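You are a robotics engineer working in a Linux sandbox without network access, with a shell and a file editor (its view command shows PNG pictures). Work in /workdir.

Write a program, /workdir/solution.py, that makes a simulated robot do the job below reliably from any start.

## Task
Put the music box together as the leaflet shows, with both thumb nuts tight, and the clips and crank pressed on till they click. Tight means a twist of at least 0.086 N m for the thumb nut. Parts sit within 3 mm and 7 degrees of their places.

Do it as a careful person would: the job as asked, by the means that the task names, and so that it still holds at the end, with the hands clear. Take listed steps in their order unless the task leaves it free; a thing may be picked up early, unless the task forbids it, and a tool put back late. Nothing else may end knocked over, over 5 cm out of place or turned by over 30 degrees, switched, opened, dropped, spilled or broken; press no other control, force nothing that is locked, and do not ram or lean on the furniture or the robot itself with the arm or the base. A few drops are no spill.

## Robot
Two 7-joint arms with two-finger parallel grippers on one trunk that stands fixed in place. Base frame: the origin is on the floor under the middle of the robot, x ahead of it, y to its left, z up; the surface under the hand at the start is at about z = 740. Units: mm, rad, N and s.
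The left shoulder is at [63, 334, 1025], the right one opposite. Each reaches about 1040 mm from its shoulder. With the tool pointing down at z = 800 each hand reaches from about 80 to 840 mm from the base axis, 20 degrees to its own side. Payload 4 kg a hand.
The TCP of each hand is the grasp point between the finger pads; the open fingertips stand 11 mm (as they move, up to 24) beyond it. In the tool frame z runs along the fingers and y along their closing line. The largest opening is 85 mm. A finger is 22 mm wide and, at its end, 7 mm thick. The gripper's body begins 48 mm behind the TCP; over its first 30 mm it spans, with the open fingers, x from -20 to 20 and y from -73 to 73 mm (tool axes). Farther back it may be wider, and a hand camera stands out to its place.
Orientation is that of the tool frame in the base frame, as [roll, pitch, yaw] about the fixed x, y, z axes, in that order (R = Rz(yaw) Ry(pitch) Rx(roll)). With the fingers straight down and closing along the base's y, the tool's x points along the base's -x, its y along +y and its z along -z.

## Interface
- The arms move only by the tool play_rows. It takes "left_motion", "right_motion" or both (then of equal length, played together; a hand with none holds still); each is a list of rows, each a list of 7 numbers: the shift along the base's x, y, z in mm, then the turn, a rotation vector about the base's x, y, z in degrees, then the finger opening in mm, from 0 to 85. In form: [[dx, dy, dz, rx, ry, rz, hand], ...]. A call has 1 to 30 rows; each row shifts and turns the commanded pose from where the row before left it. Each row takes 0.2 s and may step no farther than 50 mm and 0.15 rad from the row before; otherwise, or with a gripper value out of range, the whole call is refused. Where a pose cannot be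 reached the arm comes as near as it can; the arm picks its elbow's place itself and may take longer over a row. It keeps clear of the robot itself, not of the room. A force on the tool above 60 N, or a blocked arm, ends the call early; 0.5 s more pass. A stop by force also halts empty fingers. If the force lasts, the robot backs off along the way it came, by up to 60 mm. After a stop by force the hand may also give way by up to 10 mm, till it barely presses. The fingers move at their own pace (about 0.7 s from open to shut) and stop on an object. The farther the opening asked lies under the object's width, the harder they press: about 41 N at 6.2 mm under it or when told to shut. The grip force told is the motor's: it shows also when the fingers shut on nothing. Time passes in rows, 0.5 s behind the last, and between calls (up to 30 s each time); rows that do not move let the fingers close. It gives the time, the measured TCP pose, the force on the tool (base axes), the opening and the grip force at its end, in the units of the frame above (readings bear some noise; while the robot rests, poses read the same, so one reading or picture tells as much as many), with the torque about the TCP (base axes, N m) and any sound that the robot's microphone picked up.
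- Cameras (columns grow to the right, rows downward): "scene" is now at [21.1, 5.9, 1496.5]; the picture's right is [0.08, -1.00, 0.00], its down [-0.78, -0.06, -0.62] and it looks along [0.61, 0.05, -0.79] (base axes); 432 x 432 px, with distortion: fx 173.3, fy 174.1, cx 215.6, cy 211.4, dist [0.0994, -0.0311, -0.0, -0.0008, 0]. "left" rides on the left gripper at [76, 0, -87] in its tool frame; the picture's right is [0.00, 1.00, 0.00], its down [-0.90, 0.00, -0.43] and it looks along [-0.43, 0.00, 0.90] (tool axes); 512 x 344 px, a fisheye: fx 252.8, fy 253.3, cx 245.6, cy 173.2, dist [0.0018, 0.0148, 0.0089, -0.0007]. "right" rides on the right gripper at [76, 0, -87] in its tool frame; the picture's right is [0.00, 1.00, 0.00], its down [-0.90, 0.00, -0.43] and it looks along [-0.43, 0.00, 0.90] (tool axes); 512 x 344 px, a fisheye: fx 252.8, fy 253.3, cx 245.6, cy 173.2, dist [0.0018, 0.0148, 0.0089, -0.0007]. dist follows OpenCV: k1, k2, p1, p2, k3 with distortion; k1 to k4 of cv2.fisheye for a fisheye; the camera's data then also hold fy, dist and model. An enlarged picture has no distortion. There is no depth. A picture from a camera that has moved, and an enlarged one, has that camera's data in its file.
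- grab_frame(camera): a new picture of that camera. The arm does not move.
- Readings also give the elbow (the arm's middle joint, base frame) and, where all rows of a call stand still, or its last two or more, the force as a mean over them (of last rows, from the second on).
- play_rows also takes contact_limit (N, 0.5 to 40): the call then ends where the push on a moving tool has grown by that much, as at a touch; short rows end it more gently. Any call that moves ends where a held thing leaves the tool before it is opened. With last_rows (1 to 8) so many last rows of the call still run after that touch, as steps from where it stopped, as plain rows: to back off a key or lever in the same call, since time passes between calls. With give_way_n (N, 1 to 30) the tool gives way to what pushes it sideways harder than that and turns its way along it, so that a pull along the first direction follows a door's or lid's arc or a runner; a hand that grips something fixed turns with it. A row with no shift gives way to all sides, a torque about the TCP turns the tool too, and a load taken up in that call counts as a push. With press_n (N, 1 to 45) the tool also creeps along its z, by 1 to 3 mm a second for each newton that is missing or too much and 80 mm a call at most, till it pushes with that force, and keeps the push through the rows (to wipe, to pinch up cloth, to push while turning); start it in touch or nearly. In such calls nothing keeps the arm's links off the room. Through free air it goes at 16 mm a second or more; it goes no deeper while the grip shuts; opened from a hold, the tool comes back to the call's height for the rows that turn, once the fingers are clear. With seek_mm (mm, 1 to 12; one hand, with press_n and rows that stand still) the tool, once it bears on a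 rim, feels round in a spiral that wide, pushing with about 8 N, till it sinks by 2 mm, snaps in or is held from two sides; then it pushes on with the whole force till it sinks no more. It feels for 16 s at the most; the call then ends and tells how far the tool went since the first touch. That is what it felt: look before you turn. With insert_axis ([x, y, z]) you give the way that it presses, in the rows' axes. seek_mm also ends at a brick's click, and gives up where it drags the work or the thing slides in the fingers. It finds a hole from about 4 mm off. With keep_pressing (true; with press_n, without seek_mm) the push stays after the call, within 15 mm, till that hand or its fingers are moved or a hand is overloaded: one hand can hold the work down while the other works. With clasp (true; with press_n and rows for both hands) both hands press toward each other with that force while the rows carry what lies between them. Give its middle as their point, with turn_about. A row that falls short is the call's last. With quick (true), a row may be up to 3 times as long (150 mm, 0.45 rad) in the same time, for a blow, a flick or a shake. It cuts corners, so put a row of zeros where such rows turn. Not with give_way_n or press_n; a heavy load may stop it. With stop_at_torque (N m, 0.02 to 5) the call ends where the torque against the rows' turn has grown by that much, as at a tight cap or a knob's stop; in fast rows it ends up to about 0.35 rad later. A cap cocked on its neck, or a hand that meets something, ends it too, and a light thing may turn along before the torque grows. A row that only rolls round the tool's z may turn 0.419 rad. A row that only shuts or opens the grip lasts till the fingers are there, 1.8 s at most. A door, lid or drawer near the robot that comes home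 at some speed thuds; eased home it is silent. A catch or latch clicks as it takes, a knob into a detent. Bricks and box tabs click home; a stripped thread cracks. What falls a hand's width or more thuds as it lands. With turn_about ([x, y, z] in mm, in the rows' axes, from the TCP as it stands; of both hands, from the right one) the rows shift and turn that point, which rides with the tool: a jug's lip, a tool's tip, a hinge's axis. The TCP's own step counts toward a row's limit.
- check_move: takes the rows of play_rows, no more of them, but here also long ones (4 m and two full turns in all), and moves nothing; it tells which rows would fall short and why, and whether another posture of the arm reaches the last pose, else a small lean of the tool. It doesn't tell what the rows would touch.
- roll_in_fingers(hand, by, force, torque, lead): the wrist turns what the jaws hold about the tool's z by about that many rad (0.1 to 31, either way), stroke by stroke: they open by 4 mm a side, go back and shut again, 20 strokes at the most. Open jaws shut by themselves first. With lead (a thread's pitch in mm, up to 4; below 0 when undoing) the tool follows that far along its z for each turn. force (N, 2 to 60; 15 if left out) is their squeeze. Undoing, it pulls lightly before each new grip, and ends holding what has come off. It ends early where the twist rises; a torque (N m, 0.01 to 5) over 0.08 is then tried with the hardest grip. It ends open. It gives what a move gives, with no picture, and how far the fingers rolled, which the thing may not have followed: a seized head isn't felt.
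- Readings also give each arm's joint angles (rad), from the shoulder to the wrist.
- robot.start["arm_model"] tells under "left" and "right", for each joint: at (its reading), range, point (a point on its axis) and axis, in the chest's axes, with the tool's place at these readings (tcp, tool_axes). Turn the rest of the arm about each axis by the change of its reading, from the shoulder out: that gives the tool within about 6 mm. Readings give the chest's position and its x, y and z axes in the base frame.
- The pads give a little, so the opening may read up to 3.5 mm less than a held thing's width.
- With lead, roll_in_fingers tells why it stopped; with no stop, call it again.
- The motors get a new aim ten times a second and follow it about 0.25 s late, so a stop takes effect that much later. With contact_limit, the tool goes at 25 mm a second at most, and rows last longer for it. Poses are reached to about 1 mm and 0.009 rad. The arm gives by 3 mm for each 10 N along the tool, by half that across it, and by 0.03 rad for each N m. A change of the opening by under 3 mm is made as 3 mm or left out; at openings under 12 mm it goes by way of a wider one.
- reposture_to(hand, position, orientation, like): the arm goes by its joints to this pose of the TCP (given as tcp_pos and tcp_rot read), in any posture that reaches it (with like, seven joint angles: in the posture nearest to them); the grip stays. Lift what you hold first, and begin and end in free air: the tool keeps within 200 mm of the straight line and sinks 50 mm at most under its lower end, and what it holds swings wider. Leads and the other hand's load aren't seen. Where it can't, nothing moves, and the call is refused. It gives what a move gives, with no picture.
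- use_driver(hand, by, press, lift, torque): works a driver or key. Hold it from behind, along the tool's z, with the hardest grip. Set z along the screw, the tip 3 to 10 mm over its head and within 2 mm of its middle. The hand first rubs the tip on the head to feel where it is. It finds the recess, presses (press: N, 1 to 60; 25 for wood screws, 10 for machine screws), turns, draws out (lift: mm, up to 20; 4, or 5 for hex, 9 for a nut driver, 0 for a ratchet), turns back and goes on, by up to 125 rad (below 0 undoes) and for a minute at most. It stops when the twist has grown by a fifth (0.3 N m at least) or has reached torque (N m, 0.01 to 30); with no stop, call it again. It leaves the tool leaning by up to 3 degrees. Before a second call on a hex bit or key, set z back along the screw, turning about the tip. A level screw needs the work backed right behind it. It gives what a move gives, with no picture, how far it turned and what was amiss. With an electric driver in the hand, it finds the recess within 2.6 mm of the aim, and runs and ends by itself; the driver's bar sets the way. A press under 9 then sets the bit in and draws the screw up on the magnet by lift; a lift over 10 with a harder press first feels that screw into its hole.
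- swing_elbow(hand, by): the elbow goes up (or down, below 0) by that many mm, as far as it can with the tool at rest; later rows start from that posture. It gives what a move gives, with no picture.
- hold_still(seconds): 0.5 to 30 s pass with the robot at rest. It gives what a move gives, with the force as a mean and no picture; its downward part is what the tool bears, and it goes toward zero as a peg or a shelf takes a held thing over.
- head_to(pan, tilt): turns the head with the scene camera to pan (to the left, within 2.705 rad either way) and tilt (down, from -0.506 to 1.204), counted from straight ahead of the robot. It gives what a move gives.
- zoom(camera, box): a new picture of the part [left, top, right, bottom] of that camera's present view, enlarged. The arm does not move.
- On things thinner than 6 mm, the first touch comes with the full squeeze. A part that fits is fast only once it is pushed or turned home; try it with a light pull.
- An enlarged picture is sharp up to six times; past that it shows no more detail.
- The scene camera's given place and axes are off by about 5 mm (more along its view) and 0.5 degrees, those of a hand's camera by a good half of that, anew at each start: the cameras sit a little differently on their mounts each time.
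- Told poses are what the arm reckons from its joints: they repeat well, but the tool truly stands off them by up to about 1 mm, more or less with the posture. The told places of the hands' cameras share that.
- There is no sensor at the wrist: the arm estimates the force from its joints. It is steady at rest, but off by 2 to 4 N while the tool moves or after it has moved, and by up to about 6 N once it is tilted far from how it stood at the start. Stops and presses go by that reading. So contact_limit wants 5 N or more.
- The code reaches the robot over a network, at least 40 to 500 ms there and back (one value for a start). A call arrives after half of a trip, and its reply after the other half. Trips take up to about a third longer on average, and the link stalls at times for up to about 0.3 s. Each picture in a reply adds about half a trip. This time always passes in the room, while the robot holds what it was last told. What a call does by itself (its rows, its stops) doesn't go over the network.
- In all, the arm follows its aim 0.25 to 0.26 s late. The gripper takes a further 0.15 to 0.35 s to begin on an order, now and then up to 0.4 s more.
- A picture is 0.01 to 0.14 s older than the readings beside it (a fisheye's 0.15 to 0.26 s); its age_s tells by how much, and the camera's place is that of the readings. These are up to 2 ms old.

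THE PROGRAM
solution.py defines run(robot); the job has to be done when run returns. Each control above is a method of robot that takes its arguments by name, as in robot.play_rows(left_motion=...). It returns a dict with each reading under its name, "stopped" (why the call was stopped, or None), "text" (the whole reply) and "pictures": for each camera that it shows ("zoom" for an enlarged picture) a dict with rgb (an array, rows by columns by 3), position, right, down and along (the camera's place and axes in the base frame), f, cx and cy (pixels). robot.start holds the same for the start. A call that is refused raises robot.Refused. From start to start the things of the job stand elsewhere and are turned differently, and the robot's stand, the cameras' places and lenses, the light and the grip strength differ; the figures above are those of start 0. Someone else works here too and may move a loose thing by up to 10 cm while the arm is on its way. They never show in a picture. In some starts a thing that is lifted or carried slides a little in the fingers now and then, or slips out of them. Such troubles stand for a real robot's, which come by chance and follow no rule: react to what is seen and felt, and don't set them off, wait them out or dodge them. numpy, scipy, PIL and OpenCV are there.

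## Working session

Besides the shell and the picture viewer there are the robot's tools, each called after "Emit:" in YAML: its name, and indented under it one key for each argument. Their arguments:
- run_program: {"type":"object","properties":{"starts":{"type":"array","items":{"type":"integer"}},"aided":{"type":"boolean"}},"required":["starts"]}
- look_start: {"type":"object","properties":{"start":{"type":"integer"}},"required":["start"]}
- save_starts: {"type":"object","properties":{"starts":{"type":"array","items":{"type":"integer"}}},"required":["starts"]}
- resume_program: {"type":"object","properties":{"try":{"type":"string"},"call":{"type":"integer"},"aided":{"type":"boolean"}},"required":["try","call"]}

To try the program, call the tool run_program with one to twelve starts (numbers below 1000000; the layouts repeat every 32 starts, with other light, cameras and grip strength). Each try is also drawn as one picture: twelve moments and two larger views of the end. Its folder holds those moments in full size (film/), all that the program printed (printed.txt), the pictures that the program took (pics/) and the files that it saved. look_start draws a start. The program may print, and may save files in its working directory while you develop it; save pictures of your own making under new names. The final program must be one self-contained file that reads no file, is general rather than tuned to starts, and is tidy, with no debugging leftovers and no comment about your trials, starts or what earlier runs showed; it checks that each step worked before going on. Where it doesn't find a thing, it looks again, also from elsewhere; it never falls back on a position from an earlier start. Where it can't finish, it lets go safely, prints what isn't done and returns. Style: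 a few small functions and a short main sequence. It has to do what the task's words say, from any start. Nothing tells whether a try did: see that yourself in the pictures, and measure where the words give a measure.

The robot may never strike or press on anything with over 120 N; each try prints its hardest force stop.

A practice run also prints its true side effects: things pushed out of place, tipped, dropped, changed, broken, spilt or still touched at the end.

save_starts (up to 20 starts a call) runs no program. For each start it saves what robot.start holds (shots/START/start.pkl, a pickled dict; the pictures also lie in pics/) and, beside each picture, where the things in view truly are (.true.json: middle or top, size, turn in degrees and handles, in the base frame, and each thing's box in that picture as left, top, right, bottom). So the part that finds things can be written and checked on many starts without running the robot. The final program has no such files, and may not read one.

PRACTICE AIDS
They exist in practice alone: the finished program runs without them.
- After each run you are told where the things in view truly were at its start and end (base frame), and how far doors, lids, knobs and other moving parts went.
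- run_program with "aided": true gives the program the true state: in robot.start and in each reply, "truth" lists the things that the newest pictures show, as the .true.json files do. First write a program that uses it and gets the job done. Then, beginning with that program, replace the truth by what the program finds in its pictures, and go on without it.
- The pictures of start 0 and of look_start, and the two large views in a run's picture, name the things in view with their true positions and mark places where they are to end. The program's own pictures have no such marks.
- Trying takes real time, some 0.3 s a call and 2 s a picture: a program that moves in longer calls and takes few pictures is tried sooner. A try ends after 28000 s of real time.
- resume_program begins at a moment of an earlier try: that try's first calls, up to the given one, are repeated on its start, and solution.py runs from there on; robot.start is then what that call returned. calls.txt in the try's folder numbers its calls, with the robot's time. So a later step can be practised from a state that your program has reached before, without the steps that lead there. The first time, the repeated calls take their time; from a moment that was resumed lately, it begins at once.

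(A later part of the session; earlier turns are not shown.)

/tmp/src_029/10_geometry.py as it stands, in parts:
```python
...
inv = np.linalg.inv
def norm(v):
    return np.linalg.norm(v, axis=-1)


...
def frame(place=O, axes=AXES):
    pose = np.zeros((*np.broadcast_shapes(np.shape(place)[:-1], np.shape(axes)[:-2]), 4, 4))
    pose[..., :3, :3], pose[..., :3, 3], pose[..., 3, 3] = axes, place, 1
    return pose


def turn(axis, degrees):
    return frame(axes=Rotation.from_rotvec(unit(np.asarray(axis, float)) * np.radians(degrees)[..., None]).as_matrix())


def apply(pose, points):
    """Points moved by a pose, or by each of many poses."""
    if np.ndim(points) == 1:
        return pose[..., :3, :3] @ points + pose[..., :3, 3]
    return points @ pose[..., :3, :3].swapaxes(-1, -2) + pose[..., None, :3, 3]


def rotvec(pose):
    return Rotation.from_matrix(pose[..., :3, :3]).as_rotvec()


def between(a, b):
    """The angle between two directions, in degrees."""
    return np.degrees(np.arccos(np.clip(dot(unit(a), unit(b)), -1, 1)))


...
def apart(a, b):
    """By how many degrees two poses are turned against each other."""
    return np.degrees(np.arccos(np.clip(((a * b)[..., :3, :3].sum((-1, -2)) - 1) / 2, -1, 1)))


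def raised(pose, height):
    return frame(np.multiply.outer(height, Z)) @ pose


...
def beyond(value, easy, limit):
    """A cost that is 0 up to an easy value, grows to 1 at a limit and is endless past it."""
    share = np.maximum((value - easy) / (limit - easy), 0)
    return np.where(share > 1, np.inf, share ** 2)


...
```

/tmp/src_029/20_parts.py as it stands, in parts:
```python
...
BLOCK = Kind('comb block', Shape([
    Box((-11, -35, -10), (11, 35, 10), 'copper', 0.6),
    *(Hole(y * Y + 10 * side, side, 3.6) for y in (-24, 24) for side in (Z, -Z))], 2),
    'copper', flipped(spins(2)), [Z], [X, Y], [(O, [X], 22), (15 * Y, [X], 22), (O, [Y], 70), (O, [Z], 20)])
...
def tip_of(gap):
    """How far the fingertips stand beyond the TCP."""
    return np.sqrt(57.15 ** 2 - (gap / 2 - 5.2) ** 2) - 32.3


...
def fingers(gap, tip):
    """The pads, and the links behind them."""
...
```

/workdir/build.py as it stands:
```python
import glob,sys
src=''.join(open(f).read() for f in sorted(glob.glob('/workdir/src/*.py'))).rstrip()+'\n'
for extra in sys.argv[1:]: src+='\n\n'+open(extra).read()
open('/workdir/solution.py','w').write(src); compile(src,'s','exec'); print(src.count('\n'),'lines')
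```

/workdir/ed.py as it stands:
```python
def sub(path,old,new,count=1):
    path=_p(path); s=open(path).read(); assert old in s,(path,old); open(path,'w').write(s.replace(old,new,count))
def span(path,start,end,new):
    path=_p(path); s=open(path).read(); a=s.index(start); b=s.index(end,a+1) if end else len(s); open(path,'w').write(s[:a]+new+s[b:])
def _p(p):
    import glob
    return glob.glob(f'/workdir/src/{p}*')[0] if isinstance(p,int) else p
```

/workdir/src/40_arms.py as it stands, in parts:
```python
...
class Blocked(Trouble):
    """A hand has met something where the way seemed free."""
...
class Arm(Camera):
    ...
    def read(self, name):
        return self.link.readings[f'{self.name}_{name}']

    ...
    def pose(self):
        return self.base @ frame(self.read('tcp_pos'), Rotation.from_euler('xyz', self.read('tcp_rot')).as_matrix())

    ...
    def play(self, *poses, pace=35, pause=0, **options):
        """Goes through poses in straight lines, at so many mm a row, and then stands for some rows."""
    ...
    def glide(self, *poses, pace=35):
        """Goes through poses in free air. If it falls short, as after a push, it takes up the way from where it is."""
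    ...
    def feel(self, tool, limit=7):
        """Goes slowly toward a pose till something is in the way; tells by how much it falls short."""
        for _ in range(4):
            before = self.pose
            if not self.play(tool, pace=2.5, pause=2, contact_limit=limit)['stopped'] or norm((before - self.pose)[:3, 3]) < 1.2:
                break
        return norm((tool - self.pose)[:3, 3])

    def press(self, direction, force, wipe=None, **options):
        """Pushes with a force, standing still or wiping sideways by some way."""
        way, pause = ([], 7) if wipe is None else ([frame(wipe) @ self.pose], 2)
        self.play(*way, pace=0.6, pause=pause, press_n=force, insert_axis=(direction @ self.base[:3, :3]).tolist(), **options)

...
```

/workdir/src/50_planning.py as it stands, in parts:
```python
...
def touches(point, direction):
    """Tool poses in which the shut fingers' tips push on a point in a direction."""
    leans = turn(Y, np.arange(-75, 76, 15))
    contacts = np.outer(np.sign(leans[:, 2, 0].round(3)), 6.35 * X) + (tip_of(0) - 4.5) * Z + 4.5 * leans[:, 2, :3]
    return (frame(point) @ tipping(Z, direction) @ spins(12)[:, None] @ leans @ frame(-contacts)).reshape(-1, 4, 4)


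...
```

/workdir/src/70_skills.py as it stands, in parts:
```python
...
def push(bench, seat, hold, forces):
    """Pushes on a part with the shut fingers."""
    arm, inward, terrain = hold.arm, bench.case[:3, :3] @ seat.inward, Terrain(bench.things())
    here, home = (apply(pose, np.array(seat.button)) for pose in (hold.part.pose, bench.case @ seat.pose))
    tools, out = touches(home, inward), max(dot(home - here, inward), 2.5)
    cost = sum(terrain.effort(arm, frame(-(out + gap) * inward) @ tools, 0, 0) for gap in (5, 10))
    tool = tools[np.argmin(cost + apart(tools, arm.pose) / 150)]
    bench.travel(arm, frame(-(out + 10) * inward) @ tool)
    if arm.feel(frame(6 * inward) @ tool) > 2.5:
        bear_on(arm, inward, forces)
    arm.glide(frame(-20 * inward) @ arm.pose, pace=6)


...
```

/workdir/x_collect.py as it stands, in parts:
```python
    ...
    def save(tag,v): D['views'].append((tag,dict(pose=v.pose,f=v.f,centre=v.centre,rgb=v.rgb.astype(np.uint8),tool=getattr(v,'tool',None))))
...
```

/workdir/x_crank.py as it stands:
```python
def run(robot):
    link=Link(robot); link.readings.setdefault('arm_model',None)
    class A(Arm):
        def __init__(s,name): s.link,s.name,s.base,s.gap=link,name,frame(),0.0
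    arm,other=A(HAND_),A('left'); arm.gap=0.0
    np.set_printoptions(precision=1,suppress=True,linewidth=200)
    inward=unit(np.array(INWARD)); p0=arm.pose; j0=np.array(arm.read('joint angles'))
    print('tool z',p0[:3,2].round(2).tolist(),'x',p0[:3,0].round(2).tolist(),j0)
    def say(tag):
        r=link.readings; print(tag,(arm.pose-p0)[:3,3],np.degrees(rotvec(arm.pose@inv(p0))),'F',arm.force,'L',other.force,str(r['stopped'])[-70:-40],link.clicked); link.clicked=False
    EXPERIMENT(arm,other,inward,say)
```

Emit:
resume_program:
  try: "037_start75"
  call: 148

```text
start 75: the program ran to its end; ended at 392 s after 9 calls; force stops 0; side effects: music clip2 is still touched; picture: runs/039_start75/film.png
truly, at the start (base frame, mm): pin cylinder middle [744.0, 309.0, 772.0], turned -4.0 degrees; comb block middle [460.0, 96.0, 757.0], turned 0.0 degrees; steel comb middle [554.0, 232.0, 759.0], turned -95.0 degrees; flywheel middle [626.0, -180.0, 767.0], turned 144.0 degrees; trinket drawer middle [598.0, -309.0, 761.0], turned -97.0 degrees; clear cover middle [742.0, -324.0, 789.0], turned 57.0 degrees; bearing clip middle [614.0, 324.0, 754.0], turned -9.0 degrees; bearing clip middle [566.0, 371.0, 754.0], turned 1.0 degrees; thumb nut middle [757.0, 170.0, 755.0], turned 96.0 degrees; thumb nut middle [494.0, 56.0, 755.0], turned 84.0 degrees; crank middle [487.0, -367.0, 763.0], turned -159.0 degrees; music box case middle [666.0, 13.0, 789.0], turned -95.0 degrees; music box work board middle [621.0, 16.0, 758.0], turned -95.0 degrees
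truly, at the end (base frame, mm): pin cylinder middle [681.0, -23.0, 818.0], turned -5.0 degrees; comb block middle [460.0, 96.0, 757.0], turned 0.0 degrees; steel comb middle [554.0, 232.0, 759.0], turned -95.0 degrees; flywheel middle [626.0, -180.0, 767.0], turned 144.0 degrees; trinket drawer middle [599.0, -309.0, 761.0], turned -97.0 degrees; clear cover middle [742.0, -324.0, 789.0], turned 57.0 degrees; bearing clip middle [614.0, 323.0, 754.0], turned -8.0 degrees; bearing clip middle [688.0, 60.0, 826.0], turned 85.0 degrees; thumb nut middle [758.0, 170.0, 755.0], turned 96.0 degrees; thumb nut middle [495.0, 56.0, 755.0], turned 84.0 degrees; crank middle [487.0, -367.0, 763.0], turned -159.0 degrees; music box case middle [666.0, 12.0, 789.0], turned -95.0 degrees; music box work board middle [621.0, 16.0, 758.0], turned -95.0 degrees; music box leaflet middle [980.0, 7.0, 873.0], turned -87.0 degrees
tool z [0.11, -0.23, -0.97] x [0.42, -0.87, 0.26] [ 0.4  0.9  0.3  1.1 -0.5  1.   1.1]
start [0. 0. 0.] [ 0.  0. -0.] F [0.4 0.6 1.2] L [0.4 0.6 1.2] ommanded pose now lies on the  False
12 [ 0.1  0.2 -0.5] [-0.1 -0.1 -0.1] F [-3.9  2.6 12. ] L [-3.9  2.6 12. ]  False
20 [ 0.   1.  -1.3] [-0.2 -0.4  0. ] F [-5.7  3.3 20.3] L [-5.7  3.3 20.3]  False
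27 [-0.2  1.1 -1.4] [-0.4 -1.1  0. ] F [-3.8  2.5 27.8] L [-3.8  2.5 27.8]  False
33 [-0.3  1.2 -1.5] [-0.5 -1.3 -0. ] F [-4.2  2.  33.2] L [-4.2  2.  33.2]  False
39 [-0.4  1.4 -1.5] [-0.8 -1.8 -0. ] F [-3.9  1.8 39.2] L [-3.9  1.8 39.2]  False
45 [0.6 1.6 0. ] [-0.8 -2.1 -0. ] F [-1.1  1.9  3.7] L [-1.1  1.9  3.7] hand): the arm was blocked; th False
4 [ 0.6  1.7 -0.1] [-0.8 -2.1 -0. ] F [-1.   2.1  3.9] L [-1.   2.1  3.9]  False
20 [ 0.6  3.  -1.5] [-1.  -2.5 -0.2] F [-5.6  4.9 20.6] L [-5.6  4.9 20.6]  False
33 [ 0.5  3.1 -1.7] [-1.3 -3.  -0.1] F [-7.7  4.6 33.1] L [-7.7  4.6 33.1]  False
```

```bash
cd /workdir && grep -n "def tip_of" -A22 src/20_parts.py | cut -c1-140; cat > x_e3.py <<'EOF'
INWARD=(0,0,-1); HAND_='left'
def EXPERIMENT(arm,other,inward,say):
    here=arm.pose; arm.glide(raised(here,60))
    base=frame((545,-20,748))@turn(Z,-90)@turn(X,180)
    for lean in (0,15,30,45,60,0,-15,-30):
        tool=raised(base,40)@turn(Y,lean)
        arm.glide(raised(tool,max(arm.pose[2,3]-tool[2,3],0)),tool)
        arm.feel(raised(tool,-25)); arm.press(-Z,6); z6=arm.pose[2,3]-748; arm.press(-Z,20)
        a=np.radians(between(-arm.pose[:3,2],Z)); t=tip_of(0)
        print(lean,'%.1f  z6 %.1f z20 %.1f sharp %.1f round %.1f'%(np.degrees(a),z6,arm.pose[2,3]-748,t*np.cos(a)+11*np.sin(a),(t-4.5)*np.cos(a)+6.35*np.sin(a)+4.5))
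        arm.press(-Z,4); arm.glide(tool,pace=6)
EOF
python3 build.py x_crank.py x_e3.py
```

```text
109:def tip_of(gap):
110-    """How far the fingertips stand beyond the TCP."""
111-    return np.sqrt(57.15 ** 2 - (gap / 2 - 5.2) ** 2) - 32.3
112-
113-
114-def pads(gap):
115-    half, tip = gap / 2, tip_of(gap)
116-    return Shape([*mirrored((-10.85, half, tip - 37.2), (10.85, half + 6.7, tip - 12), 1, 'black'),
117-                  *mirrored((-10.85, half, tip - 17), (10.85, half + 6.7, tip), 1, 'black', (0, 4.5, 0))], 1)
118-
119-
120-def fingers(gap, tip):
121-    """The pads, and the links behind them."""
122-    half = gap / 2
123-    sizes = ((11, 0, 7.5, 38, 0), (7.5, 7, 11, 20, 5), (7.5, 7, 15, 45, 20), (15, 1, 22, 55, 38), (15, 1, 34, 65, 44),
124-             (20, 0, max(34, 52 - half), 80, 56), (20, 0, max(34, 68 - half), 120, 72))
125-    return [box for x, inner, outer, back, front in sizes
126-            for box in mirrored((-x, half + inner, tip - back), (x, half + outer, tip - front), 1, 'black')]
127-
128-
129-@cache
130-def hand_points(width, play):
131-    """Points on the fingers' ends, their links and the rest of the hand, as it shuts on a width from some play a side."""
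1894 lines
```

Emit:
resume_program:
  try: "037_start75"
  call: 148

```text
start 75: the program ran to its end; ended at 484 s after 60 calls; force stops 0; side effects: none; picture: runs/040_start75/film.png
truly, at the start (base frame, mm): pin cylinder middle [744.0, 309.0, 772.0], turned -4.0 degrees; comb block middle [460.0, 96.0, 757.0], turned 0.0 degrees; steel comb middle [554.0, 232.0, 759.0], turned -95.0 degrees; flywheel middle [626.0, -180.0, 767.0], turned 144.0 degrees; trinket drawer middle [598.0, -309.0, 761.0], turned -97.0 degrees; clear cover middle [742.0, -324.0, 789.0], turned 57.0 degrees; bearing clip middle [614.0, 324.0, 754.0], turned -9.0 degrees; bearing clip middle [566.0, 371.0, 754.0], turned 1.0 degrees; thumb nut middle [757.0, 170.0, 755.0], turned 96.0 degrees; thumb nut middle [494.0, 56.0, 755.0], turned 84.0 degrees; crank middle [487.0, -367.0, 763.0], turned -159.0 degrees; music box case middle [666.0, 13.0, 789.0], turned -95.0 degrees; music box work board middle [621.0, 16.0, 758.0], turned -95.0 degrees
truly, at the end (base frame, mm): pin cylinder middle [681.0, -23.0, 818.0], turned -5.0 degrees; comb block middle [459.0, 96.0, 757.0], turned -1.0 degrees; flywheel middle [627.0, -180.0, 767.0], turned 144.0 degrees; trinket drawer middle [599.0, -309.0, 761.0], turned -97.0 degrees; clear cover middle [743.0, -324.0, 789.0], turned 57.0 degrees; bearing clip middle [614.0, 323.0, 754.0], turned -10.0 degrees; bearing clip middle [688.0, 60.0, 826.0], turned 86.0 degrees; thumb nut middle [758.0, 170.0, 755.0], turned 96.0 degrees; thumb nut middle [495.0, 56.0, 755.0], turned 84.0 degrees; crank middle [487.0, -368.0, 763.0], turned -159.0 degrees; music box work board middle [621.0, 16.0, 758.0], turned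 -95.0 degrees; music box case middle [666.0, 12.0, 789.0], turned -95.0 degrees; music box leaflet middle [980.0, 7.0, 873.0], turned -87.0 degrees
tool z [0.11, -0.23, -0.97] x [0.42, -0.87, 0.26] [ 0.4  0.9  0.3  1.1 -0.5  1.   1.1]
0 0.1  z6 24.2 z20 24.2 sharp 24.6 round 24.6
15 15.1  z6 26.2 z20 26.1 sharp 26.6 round 25.6
30 30.2  z6 26.5 z20 26.5 sharp 26.8 round 25.1
45 45.4  z6 24.8 z20 24.7 sharp 25.1 round 23.1
60 60.1  z6 21.6 z20 21.5 sharp 21.8 round 20.0
0 0.0  z6 23.9 z20 23.9 sharp 24.6 round 24.6
-15 14.8  z6 25.9 z20 25.8 sharp 26.6 round 25.6
-30 30.1  z6 26.4 z20 26.3 sharp 26.8 round 25.1
```

```bash
cd /workdir; cat > e3.py <<'EOF'
from ed import *
sub(50,'''np.outer(np.sign(leans[:, 2, 0].round(3)), 6.35 * X) + (tip_of(0) - 4.5) * Z + 4.5 * leans[:, 2, :3]''','''np.outer(np.sign(leans[:, 2, 0].round(3)), 11 * X) + tip_of(0) * Z''')
sub(70,'''    """Pushes on a part with the shut fingers."""''','''    """Pushes on a part with the shut fingers, pointing along the push as far as may be: the wrist is weak across it."""''')
sub(70,'''    tool = tools[np.argmin(cost + apart(tools, arm.pose) / 150)]''','''    across = max(forces) * norm(np.cross(tools[:, :3, 2], inward))
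    tool = tools[np.argmin(cost + 6 * beyond(across, 0, 55) + apart(tools, arm.pose) / 150)]''')
EOF
python3 e3.py; cat > x_e4.py <<'EOF'
INWARD=(0.0405,0.9992,0); HAND_='right'; LEAN=30
def EXPERIMENT(arm,other,inward,say):
    here=arm.pose; d=inward@here[:3,:3]
    button=apply(here,6.35*X+(tip_of(0)-4.5)*Z+4.5*d)
    tools=touches(button,inward); tools=tools[np.abs(between(tools[:,:3,2],inward)-LEAN)<1]; tool=tools[np.argmin(apart(tools,here))]
    print(button,tool[:3,2],tool[:3,0])
    arm.glide(frame(-20*inward)@here,pace=6); arm.glide(frame(-12*inward)@tool); arm.feel(frame(6*inward)@tool); p1=arm.pose
    for force in (20,33,45,45,52):
        arm.press(inward,min(force,45)) if force<50 else arm.play(frame(2.1*inward)@arm.pose,pace=.5,pause=3)
        print(force,(arm.pose-p1)[:3,3],np.degrees(rotvec(arm.pose@inv(p1))),arm.force,other.force,str(arm.link.readings['stopped'])[-70:-40],arm.link.clicked); arm.link.clicked=False
EOF
python3 build.py x_crank.py x_e4.py
```

```text
1894 lines
```

Emit:
resume_program:
  try: "037_start78"
  call: 504

```text
start 78: the program ran to its end; ended at 1589 s after 8 calls; force stops 0; side effects: music clip2 is still touched; music crank is still touched; picture: runs/041_start78/film.png
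truly, at the start (base frame, mm): pin cylinder middle [710.0, 228.0, 772.0], turned -2.0 degrees; comb block middle [450.0, 192.0, 758.0], turned 88.0 degrees; steel comb middle [524.0, 143.0, 759.0], turned -92.0 degrees; flywheel middle [765.0, -284.0, 759.0], turned 50.0 degrees; trinket drawer middle [485.0, -437.0, 765.0], turned -173.0 degrees; clear cover middle [625.0, -424.0, 789.0], turned 99.0 degrees; bearing clip middle [483.0, 255.0, 754.0], turned 153.0 degrees; bearing clip middle [764.0, 329.0, 754.0], turned -42.0 degrees; thumb nut middle [630.0, 74.0, 755.0], turned -169.0 degrees; thumb nut middle [739.0, 101.0, 755.0], turned 101.0 degrees; crank middle [744.0, -348.0, 755.0], turned -95.0 degrees; music box case middle [646.0, -71.0, 789.0], turned -92.0 degrees; music box work board middle [601.0, -70.0, 758.0], turned -92.0 degrees
truly, at the end (base frame, mm): pin cylinder middle [670.0, -103.0, 818.0], turned 0.0 degrees; comb block middle [619.0, -77.0, 804.0], turned 89.0 degrees; steel comb middle [630.0, -78.0, 817.0], turned -91.0 degrees; flywheel middle [628.0, 0.0, 813.0], turned 111.0 degrees; trinket drawer middle [608.0, -69.0, 769.0], turned -91.0 degrees; clear cover middle [627.0, -424.0, 789.0], turned 99.0 degrees; bearing clip middle [669.0, -132.0, 825.0], turned -89.0 degrees; bearing clip middle [671.0, -20.0, 825.0], turned 89.0 degrees; thumb nut middle [619.0, -53.0, 827.0], turned 179.0 degrees; thumb nut middle [618.0, -101.0, 827.0], turned -171.0 degrees; crank middle [669.0, -201.0, 805.0], turned 0.0 degrees; music box case middle [652.0, -70.0, 789.0], turned -91.0 degrees; music box work board middle [603.0, -70.0, 758.0], turned -92.0 degrees; music box leaflet middle [940.0, 28.0, 873.0], turned -74.0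 degrees
tool z [0.0, 0.25, -0.97] x [0.04, 0.97, 0.25] [-0.   0.9 -0.2  1.2 -0.1  1.   1.5]
[ 661.5 -206.2  816.1] [ 0.   0.9 -0.5] [0.1 0.5 0.9]
20 [ 0.5  0.9 -0.5] [-0.4 -0.  -0.3] [ -6.7 -19.3   2.1] [-6.9  4.3 38.4]  False
33 [ 1.4  1.7 -0.7] [-0.9 -0.  -0.6] [-10.2 -32.4   3.1] [-6.6  4.8 38.4]  False
45 [ 6.2  5.7 -0.5] [-1.1 -0.4 -1.4] [ -8.  -44.5   4.4] [-5.8  6.9 38.1]  True
45 [ 6.6  6.1 -0.5] [-1.3 -0.5 -1.7] [ -6.3 -44.    3.9] [-6.2  7.9 38.4]  False
52 [ 7.1  6.5 -0.3] [-1.3 -0.5 -1.7] [ -6.7 -46.3   4.1] [-6.2  8.6 38.6]  False
```

```bash
cd /workdir; ls -d runs/011* keep/*; ls runs/011*/film; rm -f v/a.png; python3 - <<'EOF'
from PIL import Image
import glob
f=glob.glob('runs/011*/film.png')[0]; im=Image.open(f); print(im.size)
im.crop((220,720,440,860)).resize((1100,700),Image.LANCZOS).save('v/a.png')
EOF
```

```text
keep/004_start0
keep/005_start0
keep/006_start0
keep/solution_029.py
keep/solution_037_plain.py
keep/src_036
keep/src_037
runs/011_start0
00_0s.png
01_37s.png
02_65s.png
03_113s.png
04_146s.png
05_183s.png
06_243s.png
07_303s.png
08_382s.png
09_711s.png
10_923s.png
11_1099s.png
(1280, 1000)
```

View /workdir/v/a.png

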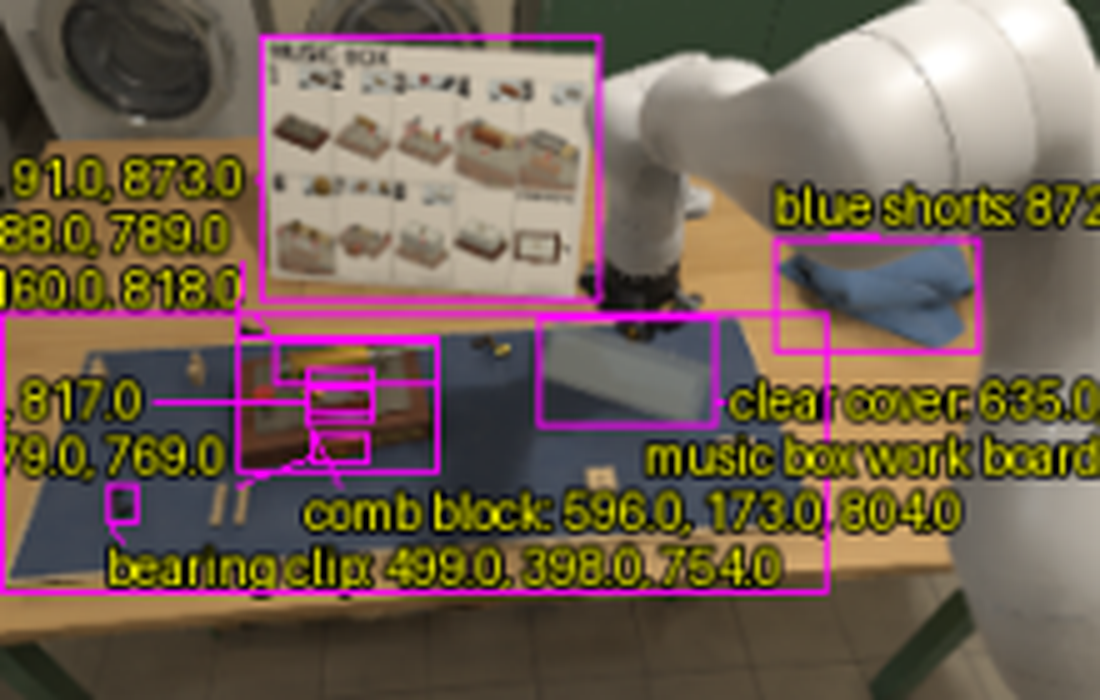

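```bash
cd /workdir && cat > m_margin.py <<'EOF'
import re,glob,sys,numpy as np,collections
num=lambda s:np.array(s.split(),float)
D=collections.defaultdict(list); rolls=collections.Counter()
for f in sorted(glob.glob('runs/*/log.txt')):
    if int(f[5:8])<int(sys.argv[1]) or '032_start59' in f: continue
    tag=f[6:8]+'/'+f[14:].split('/')[0]
    for s in open(f).read().split('===== ')[1:]:
        head=s.split(' t ')[0]; M=re.findall(r'  d(\d+) (match|recognise) (\w+) ([\d.]+) at \[(.*?)\] moved \[(.*?)\] \[(.*?)\]',s)
        if head.startswith('locate'):
            for m in M: D['inspect '+m[2]].append((float(m[3]),tag))
        if head.startswith(('align','find_board')):
            for m in M:
                if head.startswith('align'): D['align '+m[2]].append((float(m[3]),tag))
        if head.startswith('fill') and M and head.split()[-1] not in('clip','crank'):
            m=M[-1]; D['home '+m[2]].append((float(m[3]),tag)); t=num(m[5]); ax=0 if m[2]=='drawer' else 2
            D['-out '+m[2]].append((-t[ax]*(-1 if ax==0 else 1),tag)); D['-askew '+m[2]].append((-np.linalg.norm(num(m[6])),tag))
        if 'thumb' in head and head.startswith('fill'):
            rolls[' '.join(('T' if 'twist' in l else 'S' if 'stopped' in l else '-') for l in s.split('\n') if ' roll ' in l)]+=1
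            D['rolled'].append((sum(float(x) for x in re.findall(r"fingers rolled': '?(-?[\d.]+)",s)),tag))
for k in sorted(D):
    v=sorted(D[k]); print(k,len(v),'med %.2f'%v[len(v)//2][0],' '.join('%.2f(%s)'%x for x in v[:4]))
print(rolls)
EOF
python3 m_margin.py 32
```

```text
-askew block 35 med -0.71 -1.66(32/54) -1.33(32/24) -1.17(37/80) -1.16(32/56)
-askew comb 35 med -1.00 -1.67(32/61) -1.63(37/77) -1.60(37/81) -1.41(36/67)
-askew cover 34 med -0.34 -0.79(36/69) -0.72(37/91) -0.69(36/70) -0.67(37/77)
-askew cylinder 41 med -0.59 -3.46(37/91) -1.04(34/58) -1.00(36/68) -0.95(32/24)
-askew drawer 35 med -1.16 -4.81(36/68) -3.74(36/71) -1.94(32/54) -1.82(36/63)
-askew flywheel 35 med -0.21 -0.67(32/53) -0.61(32/57) -0.60(36/72) -0.54(37/75)
-askew nut 70 med -0.99 -1.87(32/54) -1.68(32/54) -1.59(37/79) -1.57(32/53)
-out block 35 med -0.01 -0.56(32/54) -0.55(32/56) -0.54(36/72) -0.46(36/67)
-out comb 35 med 0.60 0.04(32/56) 0.06(32/58) 0.07(36/68) 0.18(37/79)
-out cover 34 med -0.30 -1.05(36/64) -1.02(36/69) -0.88(37/91) -0.64(32/57)
-out cylinder 41 med -0.40 -1.14(34/58) -0.85(37/81) -0.84(34/34) -0.79(36/67)
-out drawer 35 med 0.16 -0.39(37/77) -0.07(36/65) 0.02(32/53) 0.02(36/91)
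-out flywheel 35 med 0.15 -0.37(37/77) -0.19(32/58) -0.19(36/68) -0.18(37/78)
-out nut 70 med -0.51 -1.58(32/58) -1.40(36/64) -1.38(37/84) -1.23(32/58)
align case 82 med 0.80 0.70(32/60) 0.72(32/52) 0.72(37/78) 0.73(32/53)
align other 82 med 0.83 0.72(37/78) 0.75(36/71) 0.76(32/52) 0.76(32/60)
home block 35 med 0.83 0.77(32/54) 0.78(36/67) 0.79(37/79) 0.80(32/55)
home comb 35 med 0.78 0.70(32/52) 0.71(32/58) 0.72(36/65) 0.72(36/68)
home cover 34 med 0.88 0.77(36/67) 0.78(36/69) 0.80(32/24) 0.82(32/62)
home cylinder 41 med 0.72 0.65(32/56) 0.66(34/58) 0.66(37/83) 0.67(35/58)
home drawer 35 med 0.75 0.66(32/62) 0.69(37/74) 0.71(36/65) 0.72(32/52)
home flywheel 35 med 0.89 0.84(32/53) 0.85(32/55) 0.85(36/69) 0.85(36/70)
home nut 70 med 0.85 0.80(32/60) 0.81(32/60) 0.81(36/71) 0.82(32/52)
inspect block 44 med 0.93 0.83(37/80) 0.84(32/61) 0.85(36/63) 0.85(36/73)
inspect clip 112 med 0.87 0.07(32/52) 0.07(32/52) 0.25(36/63) 0.27(34/34)
inspect comb 80 med 0.80 0.78(32/53) 0.78(32/57) 0.78(36/59) 0.78(36/64)
inspect cover 41 med 0.89 0.80(36/63) 0.81(32/24) 0.83(32/54) 0.84(32/56)
inspect crank 41 med 0.86 0.84(32/24) 0.84(32/54) 0.84(37/123) 0.84(37/75)
inspect cylinder 78 med 0.73 0.69(34/45) 0.69(34/45) 0.69(37/79) 0.70(32/53)
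inspect drawer 41 med 0.80 0.73(36/73) 0.74(36/72) 0.75(37/83) 0.76(37/76)
inspect flywheel 57 med 0.91 0.87(37/123) 0.87(37/123) 0.87(37/78) 0.88(32/56)
inspect nut 87 med 0.92 0.53(36/71) 0.59(36/71) 0.80(36/59) 0.80(36/91)
rolled 70 med 37.91 37.14(37/77) 37.35(32/58) 37.42(36/91) 37.45(37/79)
Counter({'- - T T': 69, '- - S - T T': 1})
```

```bash
cd /workdir; cat > x_blk.py <<'EOF'
import sys as _sys
_todo={'bearing clip','crank','comb block'}
def _chosen(bench): return int(round(sum(bench.link.robot.start['left_tcp_pos'])*10))%3==0
_feel=Arm.feel
def _f(self,*a):
    r=_feel(self,*a); fr=_sys._getframe(1)
    if fr.f_code.co_name=='grip' and _chosen(fr.f_locals['bench']) and fr.f_locals['kind'].name in _todo-{'comb block'}:
        _todo.discard(fr.f_locals['kind'].name); print('(faked)'); return 9
    return r
Arm.feel=_f
_insert=insert
def insert(bench,seat,end):
    if _chosen(bench) and seat.kind is BLOCK and 'comb block' in _todo:
        _todo.discard('comb block'); raise Blocked('faked')
    _insert(bench,seat,end)
EOF
python3 build.py dbg.py x_blk.py; awk 'length>130' src/*.py
```

```text
1972 lines
```

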